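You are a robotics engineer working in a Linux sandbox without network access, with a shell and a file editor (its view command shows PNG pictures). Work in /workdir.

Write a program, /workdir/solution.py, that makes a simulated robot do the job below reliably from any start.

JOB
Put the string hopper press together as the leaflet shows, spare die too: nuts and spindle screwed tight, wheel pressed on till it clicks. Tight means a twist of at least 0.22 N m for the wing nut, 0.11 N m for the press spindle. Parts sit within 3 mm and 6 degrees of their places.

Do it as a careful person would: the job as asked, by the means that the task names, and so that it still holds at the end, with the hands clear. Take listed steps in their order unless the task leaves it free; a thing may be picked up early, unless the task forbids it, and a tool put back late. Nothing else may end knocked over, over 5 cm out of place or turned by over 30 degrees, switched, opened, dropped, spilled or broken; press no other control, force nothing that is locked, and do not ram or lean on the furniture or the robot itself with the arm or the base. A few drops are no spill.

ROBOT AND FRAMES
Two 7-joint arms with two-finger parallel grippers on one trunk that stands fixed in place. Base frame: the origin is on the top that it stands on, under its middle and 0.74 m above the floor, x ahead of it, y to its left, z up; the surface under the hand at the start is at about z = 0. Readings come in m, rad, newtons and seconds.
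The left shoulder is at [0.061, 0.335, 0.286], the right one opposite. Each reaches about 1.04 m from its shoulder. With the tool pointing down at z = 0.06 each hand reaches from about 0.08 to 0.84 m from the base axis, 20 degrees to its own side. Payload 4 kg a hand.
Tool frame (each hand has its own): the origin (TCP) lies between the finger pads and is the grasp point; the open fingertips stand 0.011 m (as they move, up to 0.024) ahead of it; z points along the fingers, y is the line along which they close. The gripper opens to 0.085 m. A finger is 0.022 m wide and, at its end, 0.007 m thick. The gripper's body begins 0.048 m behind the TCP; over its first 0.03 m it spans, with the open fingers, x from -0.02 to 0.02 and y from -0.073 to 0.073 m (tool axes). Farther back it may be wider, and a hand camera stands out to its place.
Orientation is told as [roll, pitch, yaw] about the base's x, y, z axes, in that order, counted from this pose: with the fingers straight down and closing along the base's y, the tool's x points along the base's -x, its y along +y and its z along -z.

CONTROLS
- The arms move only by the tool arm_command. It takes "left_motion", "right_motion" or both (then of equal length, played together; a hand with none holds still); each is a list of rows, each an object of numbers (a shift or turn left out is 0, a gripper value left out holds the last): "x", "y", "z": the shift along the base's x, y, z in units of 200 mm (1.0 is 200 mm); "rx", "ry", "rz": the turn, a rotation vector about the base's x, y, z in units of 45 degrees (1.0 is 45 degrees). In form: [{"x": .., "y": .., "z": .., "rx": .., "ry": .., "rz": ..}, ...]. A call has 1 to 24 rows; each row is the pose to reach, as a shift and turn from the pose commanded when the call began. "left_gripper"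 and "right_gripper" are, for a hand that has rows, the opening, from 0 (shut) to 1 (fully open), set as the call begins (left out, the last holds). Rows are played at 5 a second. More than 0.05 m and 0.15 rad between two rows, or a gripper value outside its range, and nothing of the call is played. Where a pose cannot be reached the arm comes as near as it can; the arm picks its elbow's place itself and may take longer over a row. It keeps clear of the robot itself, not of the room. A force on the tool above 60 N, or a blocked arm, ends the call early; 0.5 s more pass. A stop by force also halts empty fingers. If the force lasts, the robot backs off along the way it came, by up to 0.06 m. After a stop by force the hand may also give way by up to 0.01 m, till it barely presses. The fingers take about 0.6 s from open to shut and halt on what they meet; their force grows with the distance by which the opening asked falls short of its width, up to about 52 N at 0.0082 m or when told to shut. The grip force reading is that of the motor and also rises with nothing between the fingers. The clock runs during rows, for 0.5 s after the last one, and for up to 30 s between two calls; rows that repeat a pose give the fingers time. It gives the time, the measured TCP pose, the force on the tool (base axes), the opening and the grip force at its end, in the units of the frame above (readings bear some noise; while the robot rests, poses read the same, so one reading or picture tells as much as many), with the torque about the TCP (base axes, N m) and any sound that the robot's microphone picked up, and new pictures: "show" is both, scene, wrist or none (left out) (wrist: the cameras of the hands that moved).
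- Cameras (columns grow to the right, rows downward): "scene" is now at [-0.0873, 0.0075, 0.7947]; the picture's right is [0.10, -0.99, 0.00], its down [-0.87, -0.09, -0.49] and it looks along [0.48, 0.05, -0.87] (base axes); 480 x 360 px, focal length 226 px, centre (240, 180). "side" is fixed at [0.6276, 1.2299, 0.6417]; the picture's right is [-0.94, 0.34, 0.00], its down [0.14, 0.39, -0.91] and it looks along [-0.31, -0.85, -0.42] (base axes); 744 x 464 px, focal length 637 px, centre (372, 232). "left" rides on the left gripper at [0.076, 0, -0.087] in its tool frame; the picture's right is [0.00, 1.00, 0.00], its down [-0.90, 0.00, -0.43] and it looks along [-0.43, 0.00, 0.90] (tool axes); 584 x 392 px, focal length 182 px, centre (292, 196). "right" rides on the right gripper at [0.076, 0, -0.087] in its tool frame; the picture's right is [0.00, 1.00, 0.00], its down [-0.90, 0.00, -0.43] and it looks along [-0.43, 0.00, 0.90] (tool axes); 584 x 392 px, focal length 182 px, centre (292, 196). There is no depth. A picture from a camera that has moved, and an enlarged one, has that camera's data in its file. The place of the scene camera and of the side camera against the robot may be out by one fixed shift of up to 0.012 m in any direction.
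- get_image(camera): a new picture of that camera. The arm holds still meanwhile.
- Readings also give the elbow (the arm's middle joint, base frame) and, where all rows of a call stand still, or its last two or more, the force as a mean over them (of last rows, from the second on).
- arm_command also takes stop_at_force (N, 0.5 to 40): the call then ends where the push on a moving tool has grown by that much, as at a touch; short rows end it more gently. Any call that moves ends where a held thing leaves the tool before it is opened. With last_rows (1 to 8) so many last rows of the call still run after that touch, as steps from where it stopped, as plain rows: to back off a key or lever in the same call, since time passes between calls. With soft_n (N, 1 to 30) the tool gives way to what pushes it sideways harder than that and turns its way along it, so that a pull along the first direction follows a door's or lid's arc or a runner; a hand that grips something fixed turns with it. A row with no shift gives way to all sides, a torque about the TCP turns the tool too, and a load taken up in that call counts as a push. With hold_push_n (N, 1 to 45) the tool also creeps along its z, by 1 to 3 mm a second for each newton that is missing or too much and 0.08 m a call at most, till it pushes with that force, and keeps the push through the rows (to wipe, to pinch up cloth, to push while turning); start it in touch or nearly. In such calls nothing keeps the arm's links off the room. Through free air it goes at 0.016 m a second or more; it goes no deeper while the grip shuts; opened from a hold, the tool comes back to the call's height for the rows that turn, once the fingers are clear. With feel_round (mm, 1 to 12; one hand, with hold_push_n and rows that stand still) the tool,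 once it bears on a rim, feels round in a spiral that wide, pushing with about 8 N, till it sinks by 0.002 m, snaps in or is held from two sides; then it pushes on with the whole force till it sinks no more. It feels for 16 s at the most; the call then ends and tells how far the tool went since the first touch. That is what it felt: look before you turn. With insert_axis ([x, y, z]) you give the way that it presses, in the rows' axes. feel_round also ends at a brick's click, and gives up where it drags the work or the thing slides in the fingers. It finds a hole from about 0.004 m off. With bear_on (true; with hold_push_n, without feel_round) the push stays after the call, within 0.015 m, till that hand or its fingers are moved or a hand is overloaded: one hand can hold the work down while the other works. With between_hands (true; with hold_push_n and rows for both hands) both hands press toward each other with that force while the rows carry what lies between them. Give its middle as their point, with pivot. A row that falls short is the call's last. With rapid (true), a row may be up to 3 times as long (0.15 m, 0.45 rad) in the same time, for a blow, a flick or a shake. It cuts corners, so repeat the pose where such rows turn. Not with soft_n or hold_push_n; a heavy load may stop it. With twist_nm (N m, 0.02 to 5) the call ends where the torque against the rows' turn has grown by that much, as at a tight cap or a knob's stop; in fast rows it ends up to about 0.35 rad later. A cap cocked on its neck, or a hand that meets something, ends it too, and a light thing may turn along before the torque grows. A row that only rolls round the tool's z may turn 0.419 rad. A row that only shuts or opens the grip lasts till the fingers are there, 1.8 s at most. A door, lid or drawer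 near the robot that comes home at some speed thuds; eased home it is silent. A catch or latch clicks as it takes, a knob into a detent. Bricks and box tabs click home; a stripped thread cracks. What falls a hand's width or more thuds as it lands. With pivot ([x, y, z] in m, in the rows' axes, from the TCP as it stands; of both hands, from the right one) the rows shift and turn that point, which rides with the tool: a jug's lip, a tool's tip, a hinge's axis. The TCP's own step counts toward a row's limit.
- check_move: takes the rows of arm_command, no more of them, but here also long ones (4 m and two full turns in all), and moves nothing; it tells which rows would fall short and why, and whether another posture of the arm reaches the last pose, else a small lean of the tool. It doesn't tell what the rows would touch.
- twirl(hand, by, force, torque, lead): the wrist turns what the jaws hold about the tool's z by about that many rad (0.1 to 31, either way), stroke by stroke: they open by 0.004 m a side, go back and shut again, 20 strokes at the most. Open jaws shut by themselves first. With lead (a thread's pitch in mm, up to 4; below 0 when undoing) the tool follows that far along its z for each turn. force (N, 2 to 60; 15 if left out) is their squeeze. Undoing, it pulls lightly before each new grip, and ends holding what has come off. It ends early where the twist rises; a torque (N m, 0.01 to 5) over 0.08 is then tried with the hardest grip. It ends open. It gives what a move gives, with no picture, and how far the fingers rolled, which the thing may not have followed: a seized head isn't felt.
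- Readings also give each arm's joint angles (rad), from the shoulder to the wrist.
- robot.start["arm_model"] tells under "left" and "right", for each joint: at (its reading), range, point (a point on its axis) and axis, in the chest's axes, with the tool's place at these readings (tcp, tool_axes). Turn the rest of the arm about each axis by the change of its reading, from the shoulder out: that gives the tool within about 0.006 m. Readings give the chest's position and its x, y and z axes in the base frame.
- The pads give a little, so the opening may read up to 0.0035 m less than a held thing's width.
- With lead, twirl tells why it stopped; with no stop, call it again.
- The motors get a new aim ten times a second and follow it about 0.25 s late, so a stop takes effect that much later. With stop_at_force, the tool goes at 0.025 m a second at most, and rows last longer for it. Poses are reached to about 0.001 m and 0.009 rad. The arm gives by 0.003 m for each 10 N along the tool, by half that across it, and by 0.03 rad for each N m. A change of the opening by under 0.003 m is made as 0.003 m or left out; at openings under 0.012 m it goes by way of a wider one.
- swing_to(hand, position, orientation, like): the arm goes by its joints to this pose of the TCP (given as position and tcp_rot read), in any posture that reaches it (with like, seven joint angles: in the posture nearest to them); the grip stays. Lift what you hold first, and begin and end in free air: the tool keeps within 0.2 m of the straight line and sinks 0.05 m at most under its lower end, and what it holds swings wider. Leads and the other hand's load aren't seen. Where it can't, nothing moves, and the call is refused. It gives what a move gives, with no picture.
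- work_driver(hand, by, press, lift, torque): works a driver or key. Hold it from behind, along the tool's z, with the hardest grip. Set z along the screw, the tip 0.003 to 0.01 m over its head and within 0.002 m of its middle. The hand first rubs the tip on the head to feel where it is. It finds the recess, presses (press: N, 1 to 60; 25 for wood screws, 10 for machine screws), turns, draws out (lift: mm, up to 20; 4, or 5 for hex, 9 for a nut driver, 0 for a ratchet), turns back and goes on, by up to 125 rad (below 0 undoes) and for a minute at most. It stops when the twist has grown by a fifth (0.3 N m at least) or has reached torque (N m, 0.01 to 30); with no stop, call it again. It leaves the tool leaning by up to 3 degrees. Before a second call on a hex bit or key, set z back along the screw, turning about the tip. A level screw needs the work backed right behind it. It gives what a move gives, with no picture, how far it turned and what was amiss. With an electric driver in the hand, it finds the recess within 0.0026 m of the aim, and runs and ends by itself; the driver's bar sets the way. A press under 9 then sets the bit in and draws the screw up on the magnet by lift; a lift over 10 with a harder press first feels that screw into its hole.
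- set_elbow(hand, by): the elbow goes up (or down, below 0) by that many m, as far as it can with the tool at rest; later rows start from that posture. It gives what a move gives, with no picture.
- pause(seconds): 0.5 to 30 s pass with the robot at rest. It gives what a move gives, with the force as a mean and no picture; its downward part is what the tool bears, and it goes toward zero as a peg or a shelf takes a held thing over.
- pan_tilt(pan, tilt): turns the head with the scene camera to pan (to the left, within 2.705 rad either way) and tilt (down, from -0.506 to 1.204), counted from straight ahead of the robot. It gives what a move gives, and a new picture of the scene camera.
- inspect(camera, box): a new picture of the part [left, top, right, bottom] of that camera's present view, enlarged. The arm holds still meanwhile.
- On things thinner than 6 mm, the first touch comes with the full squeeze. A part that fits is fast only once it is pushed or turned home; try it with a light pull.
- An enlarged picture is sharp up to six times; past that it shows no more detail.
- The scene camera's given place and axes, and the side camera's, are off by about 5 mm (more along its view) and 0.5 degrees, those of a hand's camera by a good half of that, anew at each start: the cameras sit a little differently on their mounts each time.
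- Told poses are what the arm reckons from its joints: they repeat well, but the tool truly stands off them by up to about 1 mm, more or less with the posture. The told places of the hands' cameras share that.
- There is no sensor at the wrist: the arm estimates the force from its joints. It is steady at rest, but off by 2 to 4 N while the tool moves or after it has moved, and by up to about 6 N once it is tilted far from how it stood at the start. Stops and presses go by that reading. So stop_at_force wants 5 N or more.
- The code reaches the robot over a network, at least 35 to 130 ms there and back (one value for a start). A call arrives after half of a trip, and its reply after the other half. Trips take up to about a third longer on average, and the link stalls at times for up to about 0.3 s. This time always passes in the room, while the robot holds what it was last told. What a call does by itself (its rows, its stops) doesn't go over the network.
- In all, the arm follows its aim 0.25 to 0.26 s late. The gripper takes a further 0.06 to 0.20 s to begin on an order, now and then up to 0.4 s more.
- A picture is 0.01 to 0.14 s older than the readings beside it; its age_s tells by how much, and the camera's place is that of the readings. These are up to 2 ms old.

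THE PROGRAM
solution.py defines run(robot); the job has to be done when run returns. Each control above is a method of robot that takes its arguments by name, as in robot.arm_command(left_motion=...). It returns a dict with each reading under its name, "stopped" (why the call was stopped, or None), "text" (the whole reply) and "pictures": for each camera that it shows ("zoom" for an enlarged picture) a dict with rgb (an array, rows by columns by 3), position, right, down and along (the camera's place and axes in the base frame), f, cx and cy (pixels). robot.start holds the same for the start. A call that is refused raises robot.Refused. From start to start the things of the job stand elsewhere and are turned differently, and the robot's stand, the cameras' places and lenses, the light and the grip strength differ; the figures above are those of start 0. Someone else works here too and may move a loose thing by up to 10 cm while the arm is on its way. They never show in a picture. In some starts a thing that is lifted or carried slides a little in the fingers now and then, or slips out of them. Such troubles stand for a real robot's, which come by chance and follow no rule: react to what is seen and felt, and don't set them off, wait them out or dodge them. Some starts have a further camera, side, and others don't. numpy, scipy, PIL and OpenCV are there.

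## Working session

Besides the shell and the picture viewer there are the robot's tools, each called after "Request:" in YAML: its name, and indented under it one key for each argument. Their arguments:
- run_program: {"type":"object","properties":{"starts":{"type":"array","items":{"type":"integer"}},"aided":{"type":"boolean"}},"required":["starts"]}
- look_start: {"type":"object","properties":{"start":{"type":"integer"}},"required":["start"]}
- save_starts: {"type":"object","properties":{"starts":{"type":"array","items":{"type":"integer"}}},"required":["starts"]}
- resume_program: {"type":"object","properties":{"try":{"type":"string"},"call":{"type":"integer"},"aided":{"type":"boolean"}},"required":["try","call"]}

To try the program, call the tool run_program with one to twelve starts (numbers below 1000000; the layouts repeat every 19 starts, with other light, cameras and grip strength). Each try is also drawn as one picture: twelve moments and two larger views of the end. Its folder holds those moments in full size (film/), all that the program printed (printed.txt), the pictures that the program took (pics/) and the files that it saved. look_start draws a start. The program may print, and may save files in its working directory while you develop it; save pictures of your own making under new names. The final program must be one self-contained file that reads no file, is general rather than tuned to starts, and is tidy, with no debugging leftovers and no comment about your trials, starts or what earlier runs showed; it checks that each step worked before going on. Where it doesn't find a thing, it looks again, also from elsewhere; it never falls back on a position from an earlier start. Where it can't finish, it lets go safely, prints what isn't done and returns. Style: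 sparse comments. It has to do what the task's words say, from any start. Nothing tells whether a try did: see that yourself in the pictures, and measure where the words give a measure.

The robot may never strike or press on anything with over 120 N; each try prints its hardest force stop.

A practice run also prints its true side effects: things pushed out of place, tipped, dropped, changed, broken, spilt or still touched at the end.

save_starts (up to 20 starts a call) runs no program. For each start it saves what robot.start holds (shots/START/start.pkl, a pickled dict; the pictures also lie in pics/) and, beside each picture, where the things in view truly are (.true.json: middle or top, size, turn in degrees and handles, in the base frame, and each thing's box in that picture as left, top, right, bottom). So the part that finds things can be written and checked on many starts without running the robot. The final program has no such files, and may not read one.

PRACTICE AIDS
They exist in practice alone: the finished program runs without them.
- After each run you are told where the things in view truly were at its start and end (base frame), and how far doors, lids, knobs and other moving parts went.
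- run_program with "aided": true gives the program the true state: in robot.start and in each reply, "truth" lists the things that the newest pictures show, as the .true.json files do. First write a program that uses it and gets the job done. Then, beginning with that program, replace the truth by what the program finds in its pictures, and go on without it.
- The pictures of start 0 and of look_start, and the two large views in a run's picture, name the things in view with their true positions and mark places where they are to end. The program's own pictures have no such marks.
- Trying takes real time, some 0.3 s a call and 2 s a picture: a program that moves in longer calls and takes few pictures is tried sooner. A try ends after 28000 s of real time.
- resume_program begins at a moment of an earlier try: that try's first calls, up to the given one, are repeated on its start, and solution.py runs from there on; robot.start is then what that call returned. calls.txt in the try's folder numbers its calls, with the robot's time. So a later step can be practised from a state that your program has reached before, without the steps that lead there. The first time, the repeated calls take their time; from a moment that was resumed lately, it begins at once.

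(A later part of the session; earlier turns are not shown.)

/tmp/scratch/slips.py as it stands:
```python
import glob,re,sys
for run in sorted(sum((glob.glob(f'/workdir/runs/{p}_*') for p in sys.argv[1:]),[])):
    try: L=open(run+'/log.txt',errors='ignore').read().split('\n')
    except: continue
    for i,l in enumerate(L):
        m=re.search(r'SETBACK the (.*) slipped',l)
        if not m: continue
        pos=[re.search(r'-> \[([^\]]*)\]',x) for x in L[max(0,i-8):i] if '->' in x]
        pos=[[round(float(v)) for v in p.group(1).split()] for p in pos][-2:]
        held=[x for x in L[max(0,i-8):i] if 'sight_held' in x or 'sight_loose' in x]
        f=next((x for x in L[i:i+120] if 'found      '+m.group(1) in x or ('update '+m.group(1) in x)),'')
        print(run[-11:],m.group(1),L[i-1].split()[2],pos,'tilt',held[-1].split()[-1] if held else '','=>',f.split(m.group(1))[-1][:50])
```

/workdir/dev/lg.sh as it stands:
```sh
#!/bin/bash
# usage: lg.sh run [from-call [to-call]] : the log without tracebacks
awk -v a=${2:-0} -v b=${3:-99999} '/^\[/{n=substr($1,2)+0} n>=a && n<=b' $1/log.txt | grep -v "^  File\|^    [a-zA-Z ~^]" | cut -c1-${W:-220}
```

Request:
run_program:
  starts: [85,86,87,88,89,90,91,92,93,94,95,96]

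```text
start 85: the program ran to its end; ended at 1331 s after 660 calls; force stops 0; side effects: none; picture: runs/043_start85/film.png
truly, at the start (base frame, m): press stand middle [0.324, 0.016, 0.101], turned -95.0 degrees; steel catch dish middle [0.484, 0.438, 0.018], turned -93.0 degrees; short spacer middle [0.092, 0.215, 0.02], turned 81.0 degrees; long spacer middle [0.167, 0.402, 0.05], turned -150.0 degrees; short spacer middle [0.25, 0.454, 0.03], turned 12.0 degrees; long spacer middle [0.211, 0.178, 0.05], turned 163.0 degrees; barrel bracket middle [0.423, -0.268, 0.028], turned -90.0 degrees; brass noodle die middle [0.16, 0.303, 0.019], turned -136.0 degrees; copper star die middle [0.29, 0.356, 0.019], turned -90.0 degrees; brass barrel middle [0.376, 0.302, 0.041], turned -90.0 degrees; wooden piston middle [0.335, 0.193, 0.036], turned 8.0 degrees; top bridge middle [0.333, -0.269, 0.03], turned -90.0 degrees; wing nut middle [0.148, -0.335, 0.019], turned -156.0 degrees; wing nut middle [0.092, -0.112, 0.009], turned 53.0 degrees; press spindle middle [0.151, 0.09, 0.025], turned 112.0 degrees; black hand wheel middle [0.251, -0.224, 0.019], turned 71.0 degrees
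truly, at the end (base frame, m): press stand middle [0.324, 0.016, 0.101], turned -95.0 degrees; steel catch dish middle [0.354, 0.014, 0.038], turned -159.0 degrees; short spacer middle [0.348, -0.066, 0.048], turned -14.0 degrees; long spacer middle [0.347, -0.066, 0.12], turned -160.0 degrees; short spacer middle [0.36, 0.093, 0.048], turned -83.0 degrees; long spacer middle [0.36, 0.093, 0.12], turned 148.0 degrees; barrel bracket middle [0.354, 0.014, 0.074], turned -95.0 degrees; brass noodle die middle [0.354, 0.014, 0.077], turned -151.0 degrees; copper star die middle [0.278, 0.08, 0.037], turned -139.0 degrees; brass barrel middle [0.354, 0.014, 0.103], turned -124.0 degrees; wooden piston middle [0.354, 0.014, 0.124], turned -23.0 degrees; top bridge middle [0.354, 0.013, 0.168], turned -95.0 degrees; wing nut middle [0.347, -0.066, 0.187], turned 53.0 degrees; wing nut middle [0.36, 0.093, 0.187], turned -36.0 degrees; press spindle middle [0.354, 0.013, 0.184], turned -26.0 degrees; black hand wheel middle [0.354, 0.013, 0.213], turned 103.0 degrees

start 86: the program ran to its end; ended at 1291 s after 659 calls; force stops 0; side effects: none; picture: runs/043_start86/film.png
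truly, at the start (base frame, m): press stand middle [0.36, 0.065, 0.101], turned -90.0 degrees; steel catch dish middle [0.512, 0.493, 0.02], turned -169.0 degrees; short spacer middle [0.155, 0.435, 0.01], turned -91.0 degrees; long spacer middle [0.266, 0.247, 0.05], turned 134.0 degrees; short spacer middle [0.163, 0.04, 0.01], turned 98.0 degrees; long spacer middle [0.169, 0.094, 0.04], turned -63.0 degrees; barrel bracket middle [0.475, -0.225, 0.028], turned -90.0 degrees; brass noodle die middle [0.284, 0.493, 0.019], turned -85.0 degrees; copper star die middle [0.345, 0.4, 0.019], turned -90.0 degrees; brass barrel middle [0.393, 0.328, 0.041], turned 89.0 degrees; wooden piston middle [0.484, 0.234, 0.036], turned -46.0 degrees; top bridge middle [0.385, -0.225, 0.03], turned -90.0 degrees; wing nut middle [0.208, -0.122, 0.019], turned -114.0 degrees; wing nut middle [0.234, -0.251, 0.019], turned -166.0 degrees; press spindle middle [0.22, -0.022, 0.025], turned 156.0 degrees; black hand wheel middle [0.156, -0.248, 0.009], turned 65.0 degrees
truly, at the end (base frame, m): press stand middle [0.359, 0.065, 0.101], turned -90.0 degrees; steel catch dish middle [0.389, 0.065, 0.038], turned -101.0 degrees; short spacer middle [0.389, 0.145, 0.048], turned -167.0 degrees; long spacer middle [0.389, 0.145, 0.12], turned 82.0 degrees; short spacer middle [0.389, -0.015, 0.048], turned 7.0 degrees; long spacer middle [0.39, -0.016, 0.12], turned -93.0 degrees; barrel bracket middle [0.39, 0.065, 0.074], turned -90.0 degrees; brass noodle die middle [0.39, 0.065, 0.077], turned 133.0 degrees; copper star die middle [0.309, 0.125, 0.037], turned -135.0 degrees; brass barrel middle [0.39, 0.065, 0.103], turned 54.0 degrees; wooden piston middle [0.39, 0.065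, 0.124], turned -96.0 degrees; top bridge middle [0.389, 0.065, 0.168], turned -90.0 degrees; wing nut middle [0.389, 0.145, 0.187], turned 84.0 degrees; wing nut middle [0.389, -0.015, 0.187], turned -137.0 degrees; press spindle middle [0.389, 0.064, 0.184], turned 79.0 degrees; black hand wheel middle [0.389, 0.064, 0.213], turned 82.0 degrees

start 87: the program ran to its end; ended at 1268 s after 633 calls; force stops 0; side effects: none; picture: runs/043_start87/film.png
truly, at the start (base frame, m): press stand middle [0.392, -0.194, 0.101], turned -13.0 degrees; steel catch dish middle [0.505, 0.167, 0.02], turned 163.0 degrees; short spacer middle [0.253, 0.139, 0.03], turned -131.0 degrees; long spacer middle [0.291, 0.299, 0.05], turned 11.0 degrees; short spacer middle [0.157, -0.015, 0.02], turned -36.0 degrees; long spacer middle [0.202, -0.174, 0.05], turned -37.0 degrees; barrel bracket middle [0.475, -0.425, 0.028], turned -90.0 degrees; brass noodle die middle [0.173, 0.167, 0.015], turned -145.0 degrees; copper star die middle [0.386, 0.179, 0.019], turned 177.0 degrees; brass barrel middle [0.36, 0.382, 0.025], turned 0.0 degrees; wooden piston middle [0.442, 0.053, 0.036], turned 47.0 degrees; top bridge middle [0.385, -0.425, 0.03], turned -90.0 degrees; wing nut middle [0.257, -0.411, 0.019], turned 11.0 degrees; wing nut middle [0.148, -0.232, 0.009], turned -157.0 degrees; press spindle middle [0.214, -0.467, 0.025], turned -176.0 degrees; black hand wheel middle [0.176, -0.322, 0.016], turned -103.0 degrees
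truly, at the end (base frame, m): press stand middle [0.392, -0.194, 0.101], turned -13.0 degrees; steel catch dish middle [0.399, -0.164, 0.038], turned 156.0 degrees; short spacer middle [0.477, -0.182, 0.048], turned -70.0 degrees; long spacer middle [0.477, -0.182, 0.12], turned -11.0 degrees; short spacer middle [0.322, -0.147, 0.048], turned -15.0 degrees; long spacer middle [0.321, -0.146, 0.12], turned -20.0 degrees; barrel bracket middle [0.399, -0.165, 0.074], turned -13.0 degrees; brass noodle die middle [0.398, -0.165, 0.077], turned 142.0 degrees; copper star die middle [0.324, -0.23, 0.037], turned 93.0 degrees; brass barrel middle [0.399, -0.165, 0.103], turned -133.0 degrees; wooden piston middle [0.399, -0.165, 0.124], turned 25.0 degrees; top bridge middle [0.398, -0.165, 0.168], turned -13.0 degrees; wing nut middle [0.321, -0.147, 0.187], turned 10.0 degrees; wing nut middle [0.477, -0.182, 0.187], turned -33.0 degrees; press spindle middle [0.398, -0.165, 0.184], turned 56.0 degrees; black hand wheel middle [0.398, -0.165, 0.213], turned -60.0 degrees

start 88: the program ran to its end; ended at 1185 s after 597 calls; force stops 0; side effects: none; picture: runs/043_start88/film.png
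truly, at the start (base frame, m): press stand middle [0.36, -0.035, 0.101], turned -90.0 degrees; steel catch dish middle [0.375, 0.42, 0.017], turned -144.0 degrees; short spacer middle [0.207, 0.246, 0.03], turned -170.0 degrees; long spacer middle [0.234, -0.08, 0.05], turned -52.0 degrees; short spacer middle [0.223, -0.002, 0.03], turned 138.0 degrees; long spacer middle [0.179, 0.086, 0.04], turned -125.0 degrees; barrel bracket middle [0.475, -0.325, 0.028], turned -90.0 degrees; brass noodle die middle [0.232, 0.383, 0.019], turned 47.0 degrees; copper star die middle [0.371, 0.247, 0.019], turned 78.0 degrees; brass barrel middle [0.484, 0.252, 0.041], turned 108.0 degrees; wooden piston middle [0.438, 0.148, 0.036], turned 35.0 degrees; top bridge middle [0.385, -0.325, 0.03], turned -90.0 degrees; wing nut middle [0.15, 0.034, 0.009], turned -178.0 degrees; wing nut middle [0.233, -0.169, 0.019], turned 71.0 degrees; press spindle middle [0.306, -0.341, 0.025], turned 76.0 degrees; black hand wheel middle [0.161, -0.156, 0.009], turned -125.0 degrees
truly, at the end (base frame, m): press stand middle [0.36, -0.035, 0.101], turned -90.0 degrees; steel catch dish middle [0.39, -0.034, 0.038], turned -1.0 degrees; short spacer middle [0.389, 0.045, 0.048], turned 69.0 degrees; long spacer middle [0.39, -0.114, 0.12], turned -65.0 degrees; short spacer middle [0.39, -0.115, 0.048], turned 119.0 degrees; long spacer middle [0.391, 0.045, 0.12], turned -141.0 degrees; barrel bracket middle [0.39, -0.034, 0.074], turned -90.0 degrees; brass noodle die middle [0.39, -0.035, 0.077], turned 63.0 degrees; copper star die middle [0.31, 0.024, 0.037], turned 51.0 degrees; brass barrel middle [0.389, -0.034, 0.103], turned 67.0 degrees; wooden piston middle [0.389, -0.034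, 0.124], turned 11.0 degrees; top bridge middle [0.39, -0.035, 0.168], turned -90.0 degrees; wing nut middle [0.39, -0.115, 0.187], turned 150.0 degrees; wing nut middle [0.39, 0.045, 0.187], turned 56.0 degrees; press spindle middle [0.39, -0.035, 0.184], turned -90.0 degrees; black hand wheel middle [0.39, -0.035, 0.213], turned -91.0 degrees

start 89: the program ran to its end; ended at 1256 s after 642 calls; force stops 0; side effects: none; picture: runs/043_start89/film.png
truly, at the start (base frame, m): press stand middle [0.319, 0.067, 0.101], turned -159.0 degrees; steel catch dish middle [0.536, 0.436, 0.019], turned 177.0 degrees; short spacer middle [0.172, 0.312, 0.02], turned 90.0 degrees; long spacer middle [0.287, 0.288, 0.05], turned -173.0 degrees; short spacer middle [0.258, 0.214, 0.03], turned 178.0 degrees; long spacer middle [0.146, 0.062, 0.04], turned 173.0 degrees; barrel bracket middle [0.475, -0.225, 0.028], turned -90.0 degrees; brass noodle die middle [0.156, 0.402, 0.009], turned -123.0 degrees; copper star die middle [0.378, 0.388, 0.019], turned 151.0 degrees; brass barrel middle [0.465, 0.325, 0.041], turned -90.0 degrees; wooden piston middle [0.376, 0.258, 0.036], turned 122.0 degrees; top bridge middle [0.385, -0.225, 0.03], turned -90.0 degrees; wing nut middle [0.242, -0.21, 0.019], turned 18.0 degrees; wing nut middle [0.29, -0.094, 0.019], turned 56.0 degrees; press spindle middle [0.25, -0.259, 0.025], turned 33.0 degrees; black hand wheel middle [0.171, -0.142, 0.015], turned 21.0 degrees
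truly, at the end (base frame, m): press stand middle [0.32, 0.067, 0.101], turned -159.0 degrees; steel catch dish middle [0.329, 0.039, 0.038], turned 127.0 degrees; short spacer middle [0.256, 0.01, 0.048], turned 125.0 degrees; long spacer middle [0.255, 0.011, 0.12], turned 177.0 degrees; short spacer middle [0.405, 0.067, 0.048], turned 152.0 degrees; long spacer middle [0.405, 0.066, 0.12], turned 153.0 degrees; barrel bracket middle [0.33, 0.04, 0.074], turned 21.0 degrees; brass noodle die middle [0.33, 0.039, 0.077], turned -103.0 degrees; copper star die middle [0.358, 0.134, 0.037], turned 132.0 degrees; brass barrel middle [0.33, 0.039, 0.103], turned -134.0 degrees; wooden piston middle [0.33, 0.039, 0.124], turned 114.0 degrees; top bridge middle [0.331, 0.038, 0.168], turned 21.0 degrees; wing nut middle [0.255, 0.011, 0.187], turned 19.0 degrees; wing nut middle [0.405, 0.067, 0.187], turned 57.0 degrees; press spindle middle [0.331, 0.038, 0.184], turned -17.0 degrees; black hand wheel middle [0.331, 0.038, 0.213], turned 33.0 degrees

start 90: the program ran to its end; ended at 1278 s after 632 calls; force stops 0; side effects: none; picture: runs/043_start90/film.png
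truly, at the start (base frame, m): press stand middle [0.36, -0.035, 0.101], turned -90.0 degrees; steel catch dish middle [0.467, 0.385, 0.02], turned 67.0 degrees; short spacer middle [0.152, 0.035, 0.01], turned 85.0 degrees; long spacer middle [0.246, 0.297, 0.05], turned 160.0 degrees; short spacer middle [0.246, -0.207, 0.03], turned -4.0 degrees; long spacer middle [0.221, -0.095, 0.05], turned -32.0 degrees; barrel bracket middle [0.475, -0.325, 0.028], turned -90.0 degrees; brass noodle die middle [0.17, 0.314, 0.015], turned 164.0 degrees; copper star die middle [0.33, 0.409, 0.018], turned -63.0 degrees; brass barrel middle [0.465, 0.225, 0.041], turned -90.0 degrees; wooden piston middle [0.353, 0.183, 0.036], turned 105.0 degrees; top bridge middle [0.385, -0.325, 0.03], turned -90.0 degrees; wing nut middle [0.196, -0.212, 0.019], turned -180.0 degrees; wing nut middle [0.282, -0.28, 0.019], turned 30.0 degrees; press spindle middle [0.186, -0.125, 0.015], turned 97.0 degrees; black hand wheel middle [0.258, -0.404, 0.019], turned -158.0 degrees
truly, at the end (base frame, m): press stand middle [0.36, -0.035, 0.101], turned -90.0 degrees; steel catch dish middle [0.391, -0.034, 0.038], turned 13.0 degrees; short spacer middle [0.39, -0.114, 0.048], turned 78.0 degrees; long spacer middle [0.39, 0.046, 0.12], turned 108.0 degrees; short spacer middle [0.39, 0.046, 0.048], turned 20.0 degrees; long spacer middle [0.39, -0.114, 0.12], turned -36.0 degrees; barrel bracket middle [0.39, -0.035, 0.074], turned -90.0 degrees; brass noodle die middle [0.391, -0.035, 0.077], turned -173.0 degrees; copper star die middle [0.31, 0.025, 0.037], turned -89.0 degrees; brass barrel middle [0.39, -0.035, 0.103], turned -117.0 degrees; wooden piston middle [0.391, -0.035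, 0.124], turned 61.0 degrees; top bridge middle [0.39, -0.034, 0.168], turned -90.0 degrees; wing nut middle [0.39, 0.045, 0.187], turned 83.0 degrees; wing nut middle [0.39, -0.115, 0.187], turned -9.0 degrees; black hand wheel middle [0.39, -0.034, 0.213], turned -151.0 degrees

start 91: the program ran to its end; ended at 1230 s after 623 calls; force stops 0; side effects: none; picture: runs/043_start91/film.png
truly, at the start (base frame, m): press stand middle [0.36, -0.085, 0.101], turned -90.0 degrees; steel catch dish middle [0.335, 0.366, 0.018], turned 65.0 degrees; short spacer middle [0.145, -0.003, 0.02], turned 154.0 degrees; long spacer middle [0.267, 0.201, 0.05], turned 140.0 degrees; short spacer middle [0.173, 0.254, 0.02], turned -173.0 degrees; long spacer middle [0.285, 0.116, 0.05], turned -172.0 degrees; barrel bracket middle [0.475, -0.375, 0.028], turned -90.0 degrees; brass noodle die middle [0.209, 0.065, 0.019], turned 10.0 degrees; copper star die middle [0.513, 0.263, 0.019], turned 110.0 degrees; brass barrel middle [0.42, 0.173, 0.041], turned 17.0 degrees; wooden piston middle [0.451, 0.07, 0.036], turned 87.0 degrees; top bridge middle [0.385, -0.375, 0.03], turned -90.0 degrees; wing nut middle [0.199, -0.189, 0.019], turned 14.0 degrees; wing nut middle [0.171, -0.312, 0.009], turned -55.0 degrees; press spindle middle [0.23, -0.032, 0.025], turned -36.0 degrees; black hand wheel middle [0.259, -0.316, 0.019], turned -93.0 degrees
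truly, at the end (base frame, m): press stand middle [0.36, -0.085, 0.101], turned -90.0 degrees; steel catch dish middle [0.389, -0.084, 0.038], turned -25.0 degrees; short spacer middle [0.391, -0.005, 0.048], turned -177.0 degrees; long spacer middle [0.39, -0.165, 0.12], turned 85.0 degrees; short spacer middle [0.39, -0.165, 0.048], turned -138.0 degrees; long spacer middle [0.391, -0.005, 0.12], turned 158.0 degrees; barrel bracket middle [0.389, -0.085, 0.074], turned -90.0 degrees; brass noodle die middle [0.389, -0.085, 0.077], turned -50.0 degrees; copper star die middle [0.31, -0.026, 0.037], turned 76.0 degrees; brass barrel middle [0.389, -0.084, 0.103], turned -9.0 degrees; wooden piston middle [0.389, -0.084, 0.124], turned 42.0 degrees; top bridge middle [0.39, -0.084, 0.168], turned -90.0 degrees; wing nut middle [0.39, -0.005, 0.187], turned -51.0 degrees; wing nut middle [0.39, -0.165, 0.187], turned -21.0 degrees; press spindle middle [0.39, -0.084, 0.184], turned -85.0 degrees; black hand wheel middle [0.39, -0.084, 0.213], turned -2.0 degrees

start 92: the program ran to its end; ended at 1272 s after 654 calls; force stops 0; side effects: none; picture: runs/043_start92/film.png
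truly, at the start (base frame, m): press stand middle [0.375, 0.062, 0.101], turned 93.0 degrees; steel catch dish middle [0.542, 0.373, 0.018], turned 125.0 degrees; short spacer middle [0.193, 0.392, 0.03], turned 98.0 degrees; long spacer middle [0.301, 0.345, 0.05], turned 83.0 degrees; short spacer middle [0.239, 0.027, 0.03], turned -127.0 degrees; long spacer middle [0.155, 0.345, 0.04], turned -45.0 degrees; barrel bracket middle [0.475, -0.225, 0.028], turned -90.0 degrees; brass noodle die middle [0.206, 0.486, 0.019], turned 20.0 degrees; copper star die middle [0.512, 0.52, 0.015], turned 102.0 degrees; brass barrel middle [0.382, 0.328, 0.041], turned 97.0 degrees; wooden piston middle [0.339, 0.237, 0.036], turned -110.0 degrees; top bridge middle [0.385, -0.225, 0.03], turned -90.0 degrees; wing nut middle [0.273, -0.327, 0.019], turned 172.0 degrees; wing nut middle [0.14, 0.006, 0.009], turned -86.0 degrees; press spindle middle [0.277, -0.277, 0.025], turned 34.0 degrees; black hand wheel middle [0.144, -0.107, 0.009], turned -53.0 degrees
truly, at the end (base frame, m): press stand middle [0.375, 0.061, 0.101], turned 93.0 degrees; steel catch dish middle [0.344, 0.06, 0.038], turned 129.0 degrees; short spacer middle [0.341, 0.139, 0.048], turned 110.0 degrees; long spacer middle [0.349, -0.02, 0.12], turned 107.0 degrees; short spacer middle [0.349, -0.02, 0.048], turned -148.0 degrees; long spacer middle [0.341, 0.14, 0.12], turned -52.0 degrees; barrel bracket middle [0.345, 0.06, 0.074], turned -87.0 degrees; brass noodle die middle [0.345, 0.06, 0.077], turned 29.0 degrees; copper star die middle [0.427, 0.005, 0.037], turned 23.0 degrees; brass barrel middle [0.345, 0.059, 0.103], turned 29.0 degrees; wooden piston middle [0.345, 0.059, 0.124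], turned -91.0 degrees; top bridge middle [0.345, 0.06, 0.168], turned -87.0 degrees; wing nut middle [0.349, -0.02, 0.187], turned 73.0 degrees; wing nut middle [0.341, 0.14, 0.187], turned -45.0 degrees; press spindle middle [0.345, 0.06, 0.184], turned -57.0 degrees; black hand wheel middle [0.345, 0.06, 0.213], turned -15.0 degrees

start 93: the program ran to its end; ended at 1278 s after 628 calls; force stops 0; side effects: none; picture: runs/043_start93/film.png
truly, at the start (base frame, m): press stand middle [0.358, 0.065, 0.101], turned -180.0 degrees; steel catch dish middle [0.51, 0.431, 0.02], turned 117.0 degrees; short spacer middle [0.311, 0.493, 0.03], turned 90.0 degrees; long spacer middle [0.146, 0.203, 0.04], turned -135.0 degrees; short spacer middle [0.215, 0.399, 0.03], turned 82.0 degrees; long spacer middle [0.286, 0.212, 0.05], turned -2.0 degrees; barrel bracket middle [0.475, -0.225, 0.028], turned -90.0 degrees; brass noodle die middle [0.231, 0.478, 0.019], turned -162.0 degrees; copper star die middle [0.352, 0.348, 0.019], turned 47.0 degrees; brass barrel middle [0.375, 0.493, 0.041], turned -33.0 degrees; wooden piston middle [0.397, 0.225, 0.036], turned -5.0 degrees; top bridge middle [0.385, -0.225, 0.03], turned -90.0 degrees; wing nut middle [0.161, -0.255, 0.009], turned -6.0 degrees; wing nut middle [0.166, -0.132, 0.009], turned -148.0 degrees; press spindle middle [0.238, -0.061, 0.025], turned -10.0 degrees; black hand wheel middle [0.26, -0.235, 0.019], turned 135.0 degrees
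truly, at the end (base frame, m): press stand middle [0.358, 0.065, 0.101], turned -180.0 degrees; steel catch dish middle [0.357, 0.035, 0.038], turned 74.0 degrees; short spacer middle [0.278, 0.034, 0.048], turned 16.0 degrees; long spacer middle [0.278, 0.035, 0.12], turned -155.0 degrees; short spacer middle [0.437, 0.036, 0.048], turned -32.0 degrees; long spacer middle [0.438, 0.035, 0.12], turned -17.0 degrees; barrel bracket middle [0.359, 0.035, 0.074], turned 0.0 degrees; brass noodle die middle [0.359, 0.035, 0.077], turned -150.0 degrees; copper star die middle [0.418, 0.116, 0.037], turned 56.0 degrees; brass barrel middle [0.359, 0.035, 0.103], turned -117.0 degrees; wooden piston middle [0.36, 0.035, 0.124], turned -40.0 degrees; top bridge middle [0.358, 0.035, 0.168], turned 0.0 degrees; wing nut middle [0.278, 0.035, 0.187], turned 52.0 degrees; wing nut middle [0.438, 0.035, 0.187], turned -43.0 degrees; press spindle middle [0.358, 0.035, 0.184], turned 78.0 degrees; black hand wheel middle [0.358, 0.035, 0.213], turned 168.0 degrees

start 94: the program ran to its end; ended at 1568 s after 775 calls; force stops 0; side effects: none; picture: runs/043_start94/film.png
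truly, at the start (base frame, m): press stand middle [0.282, -0.046, 0.101], turned 173.0 degrees; steel catch dish middle [0.415, 0.375, 0.02], turned 11.0 degrees; short spacer middle [0.167, 0.113, 0.03], turned 158.0 degrees; long spacer middle [0.117, 0.225, 0.04], turned -45.0 degrees; short spacer middle [0.254, 0.231, 0.03], turned -92.0 degrees; long spacer middle [0.124, -0.01, 0.04], turned -97.0 degrees; barrel bracket middle [0.425, -0.275, 0.028], turned -90.0 degrees; brass noodle die middle [0.162, 0.357, 0.019], turned 118.0 degrees; copper star die middle [0.285, 0.328, 0.019], turned 27.0 degrees; brass barrel middle [0.446, 0.274, 0.041], turned -5.0 degrees; wooden piston middle [0.402, 0.178, 0.036], turned 167.0 degrees; top bridge middle [0.335, -0.275, 0.03], turned -90.0 degrees; wing nut middle [0.147, -0.287, 0.019], turned -107.0 degrees; wing nut middle [0.189, -0.204, 0.019], turned -27.0 degrees; press spindle middle [0.125, -0.192, 0.015], turned -35.0 degrees; black hand wheel middle [0.27, -0.225, 0.019], turned -16.0 degrees
truly, at the end (base frame, m): press stand middle [0.281, -0.046, 0.101], turned 173.0 degrees; steel catch dish middle [0.278, -0.075, 0.038], turned 89.0 degrees; short spacer middle [0.358, -0.085, 0.048], turned -113.0 degrees; long spacer middle [0.198, -0.066, 0.12], turned -27.0 degrees; short spacer middle [0.199, -0.066, 0.048], turned -80.0 degrees; long spacer middle [0.357, -0.084, 0.12], turned -83.0 degrees; barrel bracket middle [0.277, -0.075, 0.074], turned -6.0 degrees; brass noodle die middle [0.278, -0.075, 0.077], turned 107.0 degrees; copper star die middle [0.346, -0.003, 0.037], turned -31.0 degrees; brass barrel middle [0.278, -0.075, 0.103], turned -1.0 degrees; wooden piston middle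 [0.278, -0.076, 0.124], turned 111.0 degrees; top bridge middle [0.278, -0.075, 0.168], turned -7.0 degrees; wing nut middle [0.199, -0.066, 0.187], turned 168.0 degrees; wing nut middle [0.357, -0.085, 0.187], turned -115.0 degrees; press spindle middle [0.278, -0.075, 0.184], turned 50.0 degrees; black hand wheel middle [0.278, -0.075, 0.213], turned -125.0 degrees

start 95: the program ran to its end; ended at 1396 s after 698 calls; force stops 0; side effects: none; picture: runs/043_start95/film.png
truly, at the start (base frame, m): press stand middle [0.31, 0.015, 0.101], turned -90.0 degrees; steel catch dish middle [0.464, 0.447, 0.02], turned -99.0 degrees; short spacer middle [0.098, 0.084, 0.01], turned 82.0 degrees; long spacer middle [0.18, 0.269, 0.05], turned 3.0 degrees; short spacer middle [0.235, 0.442, 0.03], turned -13.0 degrees; long spacer middle [0.088, -0.067, 0.01], turned -91.0 degrees; barrel bracket middle [0.425, -0.275, 0.028], turned -90.0 degrees; brass noodle die middle [0.169, 0.406, 0.019], turned 12.0 degrees; copper star die middle [0.307, 0.408, 0.019], turned -132.0 degrees; brass barrel middle [0.56, 0.32, 0.025], turned -92.0 degrees; wooden piston middle [0.331, 0.22, 0.036], turned 171.0 degrees; top bridge middle [0.335, -0.275, 0.03], turned -90.0 degrees; wing nut middle [0.215, -0.369, 0.019], turned -102.0 degrees; wing nut middle [0.233, -0.131, 0.019], turned -81.0 degrees; press spindle middle [0.167, 0.012, 0.025], turned 22.0 degrees; black hand wheel middle [0.122, -0.213, 0.015], turned 163.0 degrees
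truly, at the end (base frame, m): press stand middle [0.31, 0.015, 0.101], turned -90.0 degrees; steel catch dish middle [0.34, 0.016, 0.038], turned -162.0 degrees; short spacer middle [0.34, -0.065, 0.048], turned 42.0 degrees; long spacer middle [0.34, 0.095, 0.12], turned -66.0 degrees; short spacer middle [0.34, 0.095, 0.048], turned -140.0 degrees; long spacer middle [0.34, -0.065, 0.12], turned -53.0 degrees; barrel bracket middle [0.341, 0.015, 0.074], turned -90.0 degrees; brass noodle die middle [0.34, 0.016, 0.077], turned 22.0 degrees; copper star die middle [0.259, 0.075, 0.037], turned 166.0 degrees; brass barrel middle [0.34, 0.015, 0.103], turned -11.0 degrees; wooden piston middle [0.34, 0.015, 0.124], turned 111.0 degrees; top bridge middle [0.34, 0.014, 0.168], turned -90.0 degrees; wing nut middle [0.34, -0.065, 0.187], turned -10.0 degrees; wing nut middle [0.34, 0.095, 0.187], turned -55.0 degrees; press spindle middle [0.34, 0.014, 0.184], turned -139.0 degrees; black hand wheel middle [0.34, 0.014, 0.213], turned 153.0 degrees

start 96: the program ran to its end; ended at 1263 s after 637 calls; force stops 0; side effects: none; picture: runs/043_start96/film.png
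truly, at the start (base frame, m): press stand middle [0.36, -0.035, 0.101], turned -90.0 degrees; steel catch dish middle [0.495, 0.349, 0.02], turned 100.0 degrees; short spacer middle [0.175, 0.154, 0.02], turned -145.0 degrees; long spacer middle [0.174, 0.361, 0.04], turned -146.0 degrees; short spacer middle [0.251, 0.349, 0.03], turned -160.0 degrees; long spacer middle [0.204, -0.023, 0.05], turned -154.0 degrees; barrel bracket middle [0.475, -0.325, 0.028], turned -90.0 degrees; brass noodle die middle [0.162, 0.292, 0.009], turned -87.0 degrees; copper star die middle [0.338, 0.368, 0.019], turned 146.0 degrees; brass barrel middle [0.428, 0.236, 0.041], turned 112.0 degrees; wooden piston middle [0.4, 0.161, 0.036], turned 89.0 degrees; top bridge middle [0.385, -0.325, 0.03], turned -90.0 degrees; wing nut middle [0.148, -0.223, 0.009], turned -19.0 degrees; wing nut middle [0.167, -0.169, 0.009], turned 60.0 degrees; press spindle middle [0.312, -0.422, 0.025], turned -23.0 degrees; black hand wheel middle [0.241, -0.34, 0.019], turned -52.0 degrees
truly, at the end (base frame, m): press stand middle [0.36, -0.034, 0.101], turned -90.0 degrees; steel catch dish middle [0.39, -0.034, 0.038], turned 52.0 degrees; short spacer middle [0.39, -0.115, 0.048], turned 145.0 degrees; long spacer middle [0.39, -0.115, 0.12], turned -176.0 degrees; short spacer middle [0.39, 0.045, 0.048], turned 73.0 degrees; long spacer middle [0.39, 0.046, 0.12], turned 178.0 degrees; barrel bracket middle [0.39, -0.035, 0.074], turned -90.0 degrees; brass noodle die middle [0.39, -0.035, 0.077], turned -112.0 degrees; copper star die middle [0.311, 0.026, 0.037], turned 90.0 degrees; brass barrel middle [0.389, -0.035, 0.103], turned 81.0 degrees; wooden piston middle [0.389,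 -0.035, 0.124], turned 49.0 degrees; top bridge middle [0.39, -0.034, 0.168], turned -90.0 degrees; wing nut middle [0.39, 0.045, 0.187], turned -54.0 degrees; wing nut middle [0.39, -0.115, 0.187], turned -9.0 degrees; press spindle middle [0.39, -0.034, 0.184], turned 84.0 degrees; black hand wheel middle [0.39, -0.034, 0.213], turned 13.0 degrees
```

```bash
cd /workdir; cat dev/sum.sh; dev/sum.sh runs/043_* 2>&1 | cut -c1-220 | head -150; python3 /tmp/scratch/slips.py 043 2>&1 | tail -20
```

```text
#!/bin/bash
# usage: sum.sh runs/X... : setbacks per step
for r in "$@"; do echo "#### $r"; grep -a "STEP\|SETB\|Error\|END" $r/log.txt | awk '/STEP/{s=$5; next} {m=$0; sub(/^\[[0-9]+ t=[0-9]+\] /,"",m); sub(/!!!! SETBACK /,"",m); m=substr(m,1,90); if (m==last && s==ls) {n++; next}; if (n) print "     x" n+1; n=0; last=m; ls=s; print "  " $1, "step", s, m} END{if(n) print "     x" n+1}'; done
#### runs/043_start85
  [427 step 12 the wing nut was not caught by the fingers
  [448 step 12 swing_to was refused: it found no way there; nothing moved
     x2
  [577 step 13 the press spindle is not where it was seen
  [595 step 13 swing_to was refused: it found no way there; nothing moved
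  [660 step 14 END
#### runs/043_start86
  [117 step 3 the short spacer needs another grip as it now lies
  [185 step 5 the noodle die is not where it was seen
  [576 step 13 the press spindle is not where it was seen
  [659 step 14 END
#### runs/043_start87
  [182 step 6 swing_to was refused: it found no way there; nothing moved
  [262 step 9 the long spacer slipped out of the fingers
  [552 step 13 the press spindle is not where it was seen
  [567 step 13 swing_to was refused: it found no way there; nothing moved
  [633 step 14 END
#### runs/043_start88
  [284 step 11 the wing nut needs another grip as it now lies
  [410 step 12 swing_to was refused: it found no way there; nothing moved
  [475 step 12 the wing nut binds before it is home
  [597 step 14 END
#### runs/043_start89
  [70 step 1 swing_to was refused: it found no way there; nothing moved
  [204 step 7 the piston is not where it was seen
  [425 step 12 something is in the right hand's way
  [578 step 13 swing_to was refused: it found no way there; nothing moved
  [642 step 14 END
#### runs/043_start90
  [47 step 0 swing_to was refused: it found no way there; nothing moved
  [69 step 1 the catch dish slipped out of the fingers
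  [85 step 1 swing_to was refused: it found no way there; nothing moved
     x2
  [632 step 14 END
#### runs/043_start91
  [300 step 11 swing_to was refused: it found no way there; nothing moved
  [558 step 13 swing_to was refused: it found no way there; nothing moved
  [623 step 14 END
#### runs/043_start92
  [65 step 1 the catch dish slipped out of the fingers
  [311 step 11 the wing nut needs another grip as it now lies
  [326 step 11 swing_to was refused: it found no way there; nothing moved
     x2
  [447 step 12 swing_to was refused: it found no way there; nothing moved
     x3
  [563 step 13 the press spindle is not where it was seen
  [654 step 14 END
#### runs/043_start93
  [295 step 11 swing_to was refused: it found no way there; nothing moved
     x2
  [562 step 13 swing_to was refused: it found no way there; nothing moved
  [628 step 14 END
#### runs/043_start94
  [70 step 1 swing_to was refused: it found no way there; nothing moved
  [185 step 6 swing_to was refused: it found no way there; nothing moved
  [414 step 12 the wing nut needs another grip as it now lies
     x2
  [662 step 14 swing_to was refused: it found no way there; nothing moved
  [687 step 14 the hand wheel does not go down into its place
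     x2
  [733 step 14 swing_to was refused: it found no way there; nothing moved
     x3
  [775 step 14 END
#### runs/043_start95
  [40 step 0 the star die is not where it was seen
  [55 step 0 the star die slipped out of the fingers
  [163 step 4 the barrel bracket slipped out of the fingers
  [226 step 6 the barrel slipped out of the fingers
  [242 step 6 swing_to was refused: it found no way there; nothing moved
  [698 step 14 END
#### runs/043_start96
  [312 step 11 the wing nut does not sit in its place
  [424 step 12 swing_to was refused: it found no way there; nothing moved
  [552 step 13 the press spindle is not where it was seen
  [637 step 14 END
043_start87 long spacer swing [[289, 296, 144], [474, -31, 287]] tilt 0.3 =>  0.53 [486.4  51.3  21.3] tilt 90
043_start90 catch dish arm_c [[438, 437, 35], [438, 438, 94]] tilt 0.0 =>  0.73 [461.6 394.3  19.2] tilt 0
043_start92 catch dish arm_c [[506, 331, 44], [505, 331, 104]] tilt 13.6 =>  0.64 [546.  372.5  16. ] tilt 11
043_start95 star die arm_c [[344, 348, 40], [344, 349, 100]] tilt 0.0 =>  0.72 [340.3 348.5  18.2] tilt 0
043_start95 barrel bracket arm_c [[426, -276, 35], [426, -276, 95]] tilt 0.0 =>  0.57 [ 423.7 -276.6   28.1] tilt 0
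043_start95 barrel arm_c [[576, 320, 34], [576, 320, 95]] tilt 90.0 =>  0.69 [643.5 334.3  30.6] tilt 180
```

View /workdir/runs/043_start90/film.png

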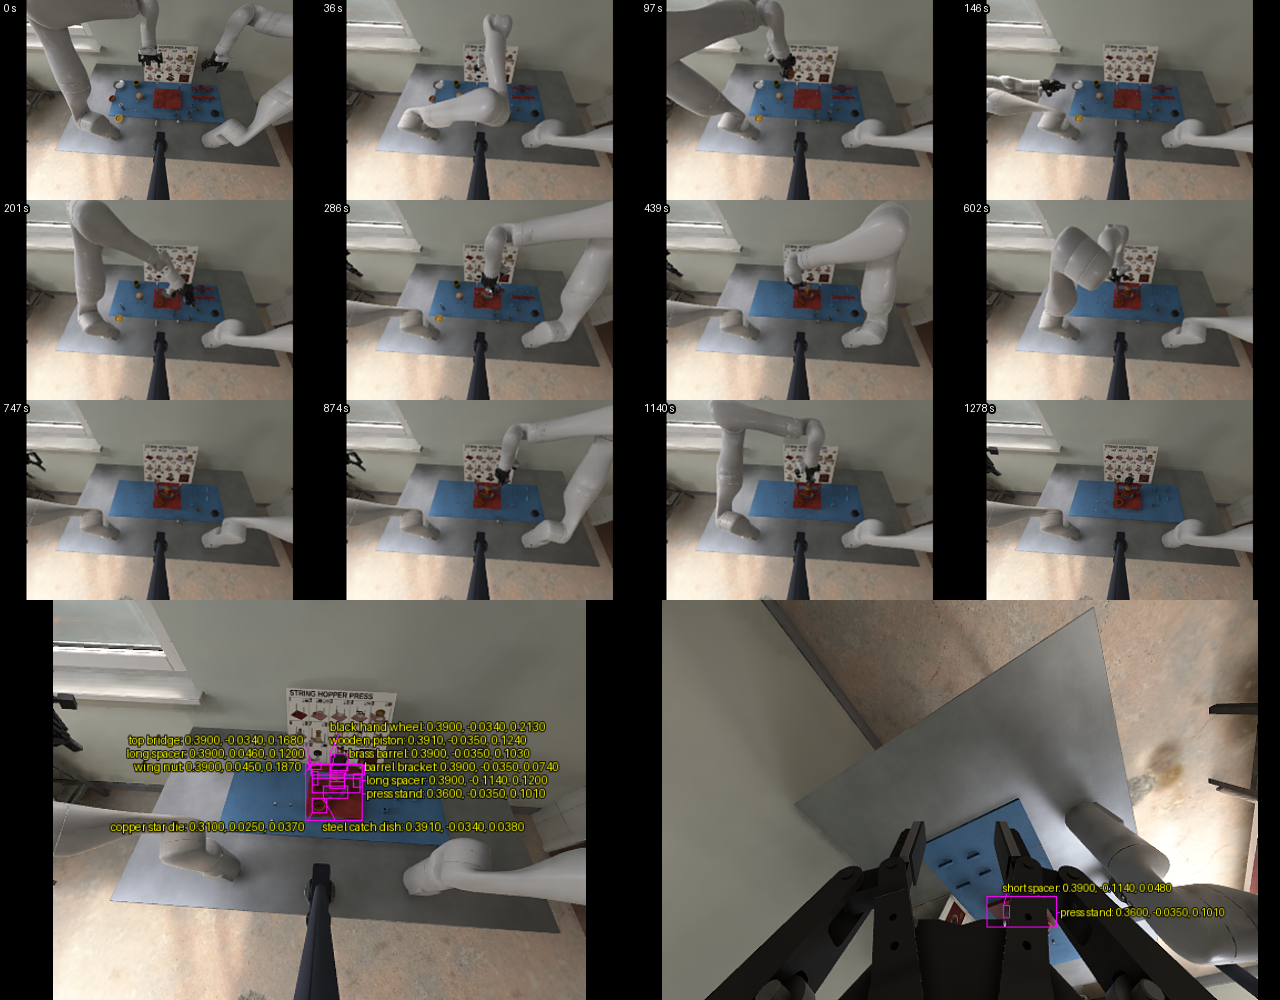

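```bash
cd /workdir; echo "--- 90"; grep -a "twirl\|upright press\|upright hand\|heard" runs/043_start90/log.txt | cut -c1-330 | tail -14; echo "--- twists"; for r in runs/043_*; do echo -n "${r#runs/043_} "; grep -a "TWIST" $r/log.txt | awk '$4>0.3{printf "%s ",$4}'; echo -n " snap:"; grep -ac "heard.*\(snap\|click\)" $r/log.txt; done; echo "--- 88"; W=190 dev/lg.sh runs/043_start88 462 500
```

```text
--- 90
[576 t=1007] upright press spindle score 0.57 n 312 d [-0.4  0.1 -0.6] foot 151.1 yaw 40 tilt 0.3
[580 t=1012] upright press spindle score 0.52 n 311 d [ 0.1  0.3 -0.8] foot 150.8 yaw 40 tilt 0.0
[584 t=1078]     twirl l  {'by': 25, 'force': 30, 'torque': 0.25, 'lead': 1.25} -> [390.3 -33.6 221.5] F [-0.1 -0.5  0.4] T [ 17. -14.  21.] o 44.5 ff 0.1 j7 2.997  fingers rolled: 13.788 | strokes: 5
[585 t=1078] upright press spindle score 0.53 n 312 d [-0.4  0.5  0.2] foot 148.2 yaw 40 tilt 0.0
[587 t=1140]     twirl l  {'by': 25, 'force': 30, 'torque': 0.25, 'lead': 1.25} -> [390.5 -33.5 218.7] F [-0.1 -0.2  0.8] T [ 16. -25.  15.] o 44.5 ff 0.0 j7 2.993  fingers rolled: 12.566 | strokes: 5
[588 t=1140] upright press spindle score 0.54 n 312 d [ 0.  -0.1 -0.5] foot 145.1 yaw 40 tilt 0.0
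[591 t=1208]     twirl l  {'by': 25, 'force': 30, 'torque': 0.25, 'lead': 1.25} -> [390.1 -34.9 216.7] F [-0.3 -0.2  1.1] T [ 20. -11.  13.] o 44.8 ff 0.0 j7 1.176 STOP the twist at the wrist rose to the torque asked for fingers rolled: 10.996 | strokes: 6
[592 t=1208] upright press spindle score 0.63 n 312 d [ 0.  -0.5 -1.4] foot 142.3 yaw 40 tilt 0.0
[594 t=1222]     twirl l  {'by': 25, 'force': 30, 'torque': 0.25, 'lead': 1.25} -> [390.5 -34.1 215. ] F [-0.3 -0.7  0.9] T [22. -8.  2.] o 44.5 ff 0.0 j7 1.307 STOP the twist at the wrist rose to the torque asked for fingers rolled: 0.035 | strokes: 2
[596 t=1225] upright press spindle score 0.53 n 311 d [0.2 0.  0.2] foot 142.3 yaw 40 tilt 0.0
[618 t=1252] upright hand wheel score 0.60 n 565 d [-0.1  0.2  0.1] foot 195.8 yaw 51 tilt 0.3
[622 t=1257] upright hand wheel score 0.59 n 536 d [-0.3 -0.1  0.6] foot 196.3 yaw 51 tilt 0.0
[628 t=1268]     arm_c l [0 0 0 0 0 0] {'hold_push_n': 38} -> [389.7 -33.9 246.1] F [-8.   8.2 38.7] T [ 47. -13.  20.] o 0.0 ff 31.7 j7 1.372  left joints allow a turn about the tool's z of: [2.443, -5.411] | heard: snap
--- twists
start85 0.77 0.63  snap:1
start86 0.49 0.95 0.42 0.77  snap:1
start87 0.65 0.90  snap:1
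start88 0.98 0.34 0.53 0.54  snap:1
start89 0.71 0.34 0.53  snap:1
start90 0.49 0.80 0.73  snap:1
start91 0.86 0.73  snap:1
start92 0.63 0.64  snap:1
start93 0.81 0.85  snap:1
start94 0.67 0.68  snap:1
start95 0.66 1.09  snap:1
start96 0.97 0.68  snap:1
--- 88
[462 t=778] upright wing nut score 0.63 n 280 d [ 0.1  0.1 -0.5] foot 169.8 yaw 0 tilt 0.0
[463 t=782]     arm_c r [  0.    0.    0.    1.3  -1.6 180.4]  -> [ 389.7 -116.   207. ] F [-4.1 -2.1 -0.2] T [ -6. -52.  16.] o 49.7 ff 0.1 j7 1.47  
[464 t=783]     arm_c r [ 0.8  0.9 -0.8 -0.8 -0.5 -0.6]  -> [ 390.8 -114.2  206.1] F [-2.4 -1.6  0.6] T [-10. -23.  18.] o 49.7 ff 0.1 j7 1.45  
[465 t=783]     arm_c r [-0.3 -0.9  0.1  0.1 -0.2  0.5]  -> [ 391.1 -115.9  205.7] F [-0.6  0.   0.3] T [-59.  13.  16.] o 49.7 ff 0.0 j7 1.454  
[466 t=784]     arm_c r [0 0 0 0 0 0] {'right_gripper': 0.0} -> [ 391.  -114.9  206.1] F [-1.8  1.9 -0.7] T [-32. -27.  11.] o 17.8 ff 48.8 j7 1.454  
[467 t=790]     arm_c r [   0.     0.     0.     1.3    0.4 -180. ] {'twist_nm': 0.5} -> [ 388.8 -114.6  205.3] F [-6.1  0.1  0.3] T [ -5. -15.  12.] o 17.8 ff 49.0 j7 -1.197  
[468 t=792]     arm_c r [0 0 0 0 0 0] {'right_gripper': 0.588} -> [ 388.8 -114.5  205.3] F [-2.3 -1.5 -0.4] T [ -1. -31.  10.] o 49.7 ff 0.0 j7 -1.199  
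[468 t=792] TWIST 0.02
[469 t=792] upright wing nut score 0.60 n 288 d [ 0.4 -0.1 -0.3] foot 169.5 yaw 0 tilt 0.0
[470 t=795]     arm_c r [  0.    0.    0.   -0.9  -0.  179.9]  -> [ 390.7 -115.3  205.7] F [-1.8 -2.  -2.2] T [-10. -35.  16.] o 49.7 ff 0.0 j7 1.442  
[471 t=796]     arm_c r [0 0 0 0 0 0] {'right_gripper': 0.0} -> [ 390.6 -114.8  205.7] F [-1.7  0.6 -2.1] T [-14. -28.  13.] o 17.8 ff 48.9 j7 1.44  
[472 t=802]     arm_c r [   0.     0.     0.     0.4    0.  -180. ] {'twist_nm': 0.5} -> [ 389.6 -114.9  205. ] F [-3.5  1.2 -0.3] T [-32. -24.  41.] o 17.8 ff 48.7 j7 -1.216  
[473 t=803]     arm_c r [0 0 0 0 0 0] {'right_gripper': 0.588} -> [ 390.9 -115.8  205.9] F [-2.9 -1.   0.3] T [-10. -50. -12.] o 49.7 ff 0.0 j7 -1.218  
[473 t=803] TWIST 0.53
[474 t=806]     arm_c r [-0.5 -0.2 60.   0.   0.   0. ] {'stop_at_force': 12} -> [ 389.8 -115.6  265.8] F [ 0.3 -0.6 -1.4] T [-31.  19. -14.] o 49.7 ff 0.0 j7 -1.148  
[475 t=806] upright wing nut score 0.57 n 343 d [-0.1 -0.2 -0.4] foot 169.2 yaw 180 tilt 0.0
[475 t=806] !!!! SETBACK the wing nut binds before it is home
[475 t=806] ==== STEP 12 wing nut
[476 t=807]     arm_c r [0 0 0 0 0 0] {'right_gripper': 0.588} -> [ 389.8 -115.6  265.8] F [ 0.5 -0.7 -1.4] T [-29.  20. -14.] o 49.7 ff 0.0 j7 -1.147  
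[477 t=808]     swing r   -> [ 390.8 -114.8  262. ] F [-2.2 -1.3 -1. ] T [-19. -34.  21.] o 49.7 ff 0.0 j7 -1.105  
[478 t=808] upright wing nut score 0.58 n 335 d [-0.1  0.   0. ] foot 169.2 yaw 180 tilt 0.0
[479 t=811]     arm_c r [  0.    0.    0.    0.4  -0.4 179.6]  -> [ 390.9 -115.8  261.4] F [-2.9 -1.6 -0.2] T [ -4. -19.  10.] o 49.7 ff 0.1 j7 1.461  
[480 t=814]     arm_c r [ -0.3   0.4 -55.8  -0.5  -0.3  -0.3] {'stop_at_force': 9} -> [ 390.7 -115.2  205.9] F [-1.9 -0.2  2.1] T [-47. -13.  33.] o 49.7 ff 0.0 j7 1.475  
[481 t=815]     arm_c r [-0.1 -0.2 -0.3 -0.  -0.2  0.5]  -> [ 390.5 -115.1  205.9] F [-1.6 -0.6  0.3] T [-13. -24.   1.] o 49.7 ff 0.1 j7 1.475  
[482 t=816]     arm_c r [ 0.1 -0.3 -0.3  0.5  0.3 -0.1]  -> [ 390.6 -116.1  205.5] F [-2.6 -1.2  0. ] T [-13. -32.  14.] o 49.7 ff 0.1 j7 1.484  
[483 t=817]     arm_c r [0 0 0 0 0 0] {'right_gripper': 0.0} -> [ 390.6 -114.9  205.3] F [-2.1  1.4  0.2] T [-24. -34.  28.] o 17.8 ff 48.5 j7 1.482  
[484 t=822]     arm_c r [   0.     0.     0.    -0.5    1.6 -180. ] {'twist_nm': 0.5} -> [ 389.9 -115.1  204.7] F [-5.4 -2.5  0.7] T [ -8. -31.  14.] o 17.8 ff 49.7 j7 -1.126  
[485 t=823]     arm_c r [0 0 0 0 0 0] {'right_gripper': 0.588} -> [ 390.8 -115.1  205.7] F [-3.1 -0.7  1. ] T [-52. -34.  19.] o 49.7 ff 0.0 j7 -1.124  
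[485 t=823] TWIST -0.05
[486 t=823] upright wing nut score 0.58 n 290 d [ 0.1  0.1 -0.9] foot 168.3 yaw 0 tilt 0.0
[487 t=827]     arm_c r [  0.    0.    0.    0.7  -2.9 180.5]  -> [ 390.4 -115.5  204.9] F [-1.4 -3.3 -1.4] T [ 12. -21. -14.] o 49.7 ff 0.1 j7 1.48  
[488 t=828]     arm_c r [ 0.4  0.2 -0.2 -1.2 -0.3 -0.3]  -> [ 390.6 -115.4  204.7] F [-1.7 -1.3 -0.9] T [-18. -20.  17.] o 49.7 ff 0.0 j7 1.466  
[489 t=830]     arm_c r [0 0 0 0 0 0] {'right_gripper': 0.0} -> [ 390.6 -114.9  205.3] F [-1.5  0.1 -0.3] T [  3. -27.   9.] o 17.8 ff 48.5 j7 1.466  
[490 t=835]     arm_c r [   0.     0.     0.     0.9   -0.4 -180. ] {'twist_nm': 0.5} -> [ 389.3 -114.8  204.4] F [-4.1  1.  -0.9] T [-27. -31.  23.] o 17.8 ff 48.4 j7 -1.161  
[491 t=836]     arm_c r [0 0 0 0 0 0] {'right_gripper': 0.588} -> [ 390.8 -115.6  205.2] F [-2.5 -1.6 -0.7] T [-15. -48.  10.] o 49.7 ff 0.1 j7 -1.161  
[491 t=836] TWIST 0.13
[492 t=836] upright wing nut score 0.57 n 282 d [-0.2 -0.  -0.7] foot 167.6 yaw 0 tilt 0.0
[493 t=840]     arm_c r [  0.    0.    0.   -2.   -0.5 180.2]  -> [ 390.6 -115.3  205.2] F [-2.9 -1.5 -0.1] T [-21. -18.  12.] o 49.7 ff 0.0 j7 1.454  
[494 t=840]     arm_c r [-0.   0.  -1.2 -0.3  0.7 -0.2]  -> [ 390.6 -115.3  203.9] F [-1.4 -1.4 -0.4] T [-21.  11.  21.] o 49.7 ff 0.0 j7 1.452  
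[495 t=842]     arm_c r [0 0 0 0 0 0] {'right_gripper': 0.0} -> [ 390.6 -115.   203.9] F [-1.9  0.6 -0.5] T [-23. -14.  33.] o 17.8 ff 48.1 j7 1.452  
[496 t=848]     arm_c r [   0.     0.     0.     0.7    1.3 -180. ] {'twist_nm': 0.5} -> [ 389.6 -115.   203.4] F [-5.4 -1.3 -0.1] T [-12. -45.  12.] o 17.8 ff 48.4 j7 -1.187  
[497 t=849]     arm_c r [0 0 0 0 0 0] {'right_gripper': 0.588} -> [ 390.8 -115.1  204.3] F [-1.4 -0.7 -0.4] T [-22.  -9.  31.] o 49.7 ff 0.0 j7 -1.189  
[497 t=849] TWIST -0.19
[498 t=849] upright wing nut score 0.57 n 280 d [-0.3 -0.  -0.8] foot 166.8 yaw 0 tilt 0.0
[499 t=852]     arm_c r [  0.    0.    0.   -1.8  -2.2 180.5]  -> [ 390.7 -115.3  203.8] F [-2.9 -1.6 -1.6] T [-29. -34.  14.] o 49.7 ff 0.1 j7 1.447  
[500 t=853]     arm_c r [-0.4 -0.  -0.6 -0.6  0.7 -0.4]  -> [ 390.5 -115.3  203.4] F [-1.3 -0.9 -0.4] T [-27.  -2.  22.] o 49.7 ff 0.1 j7 1.44  
```

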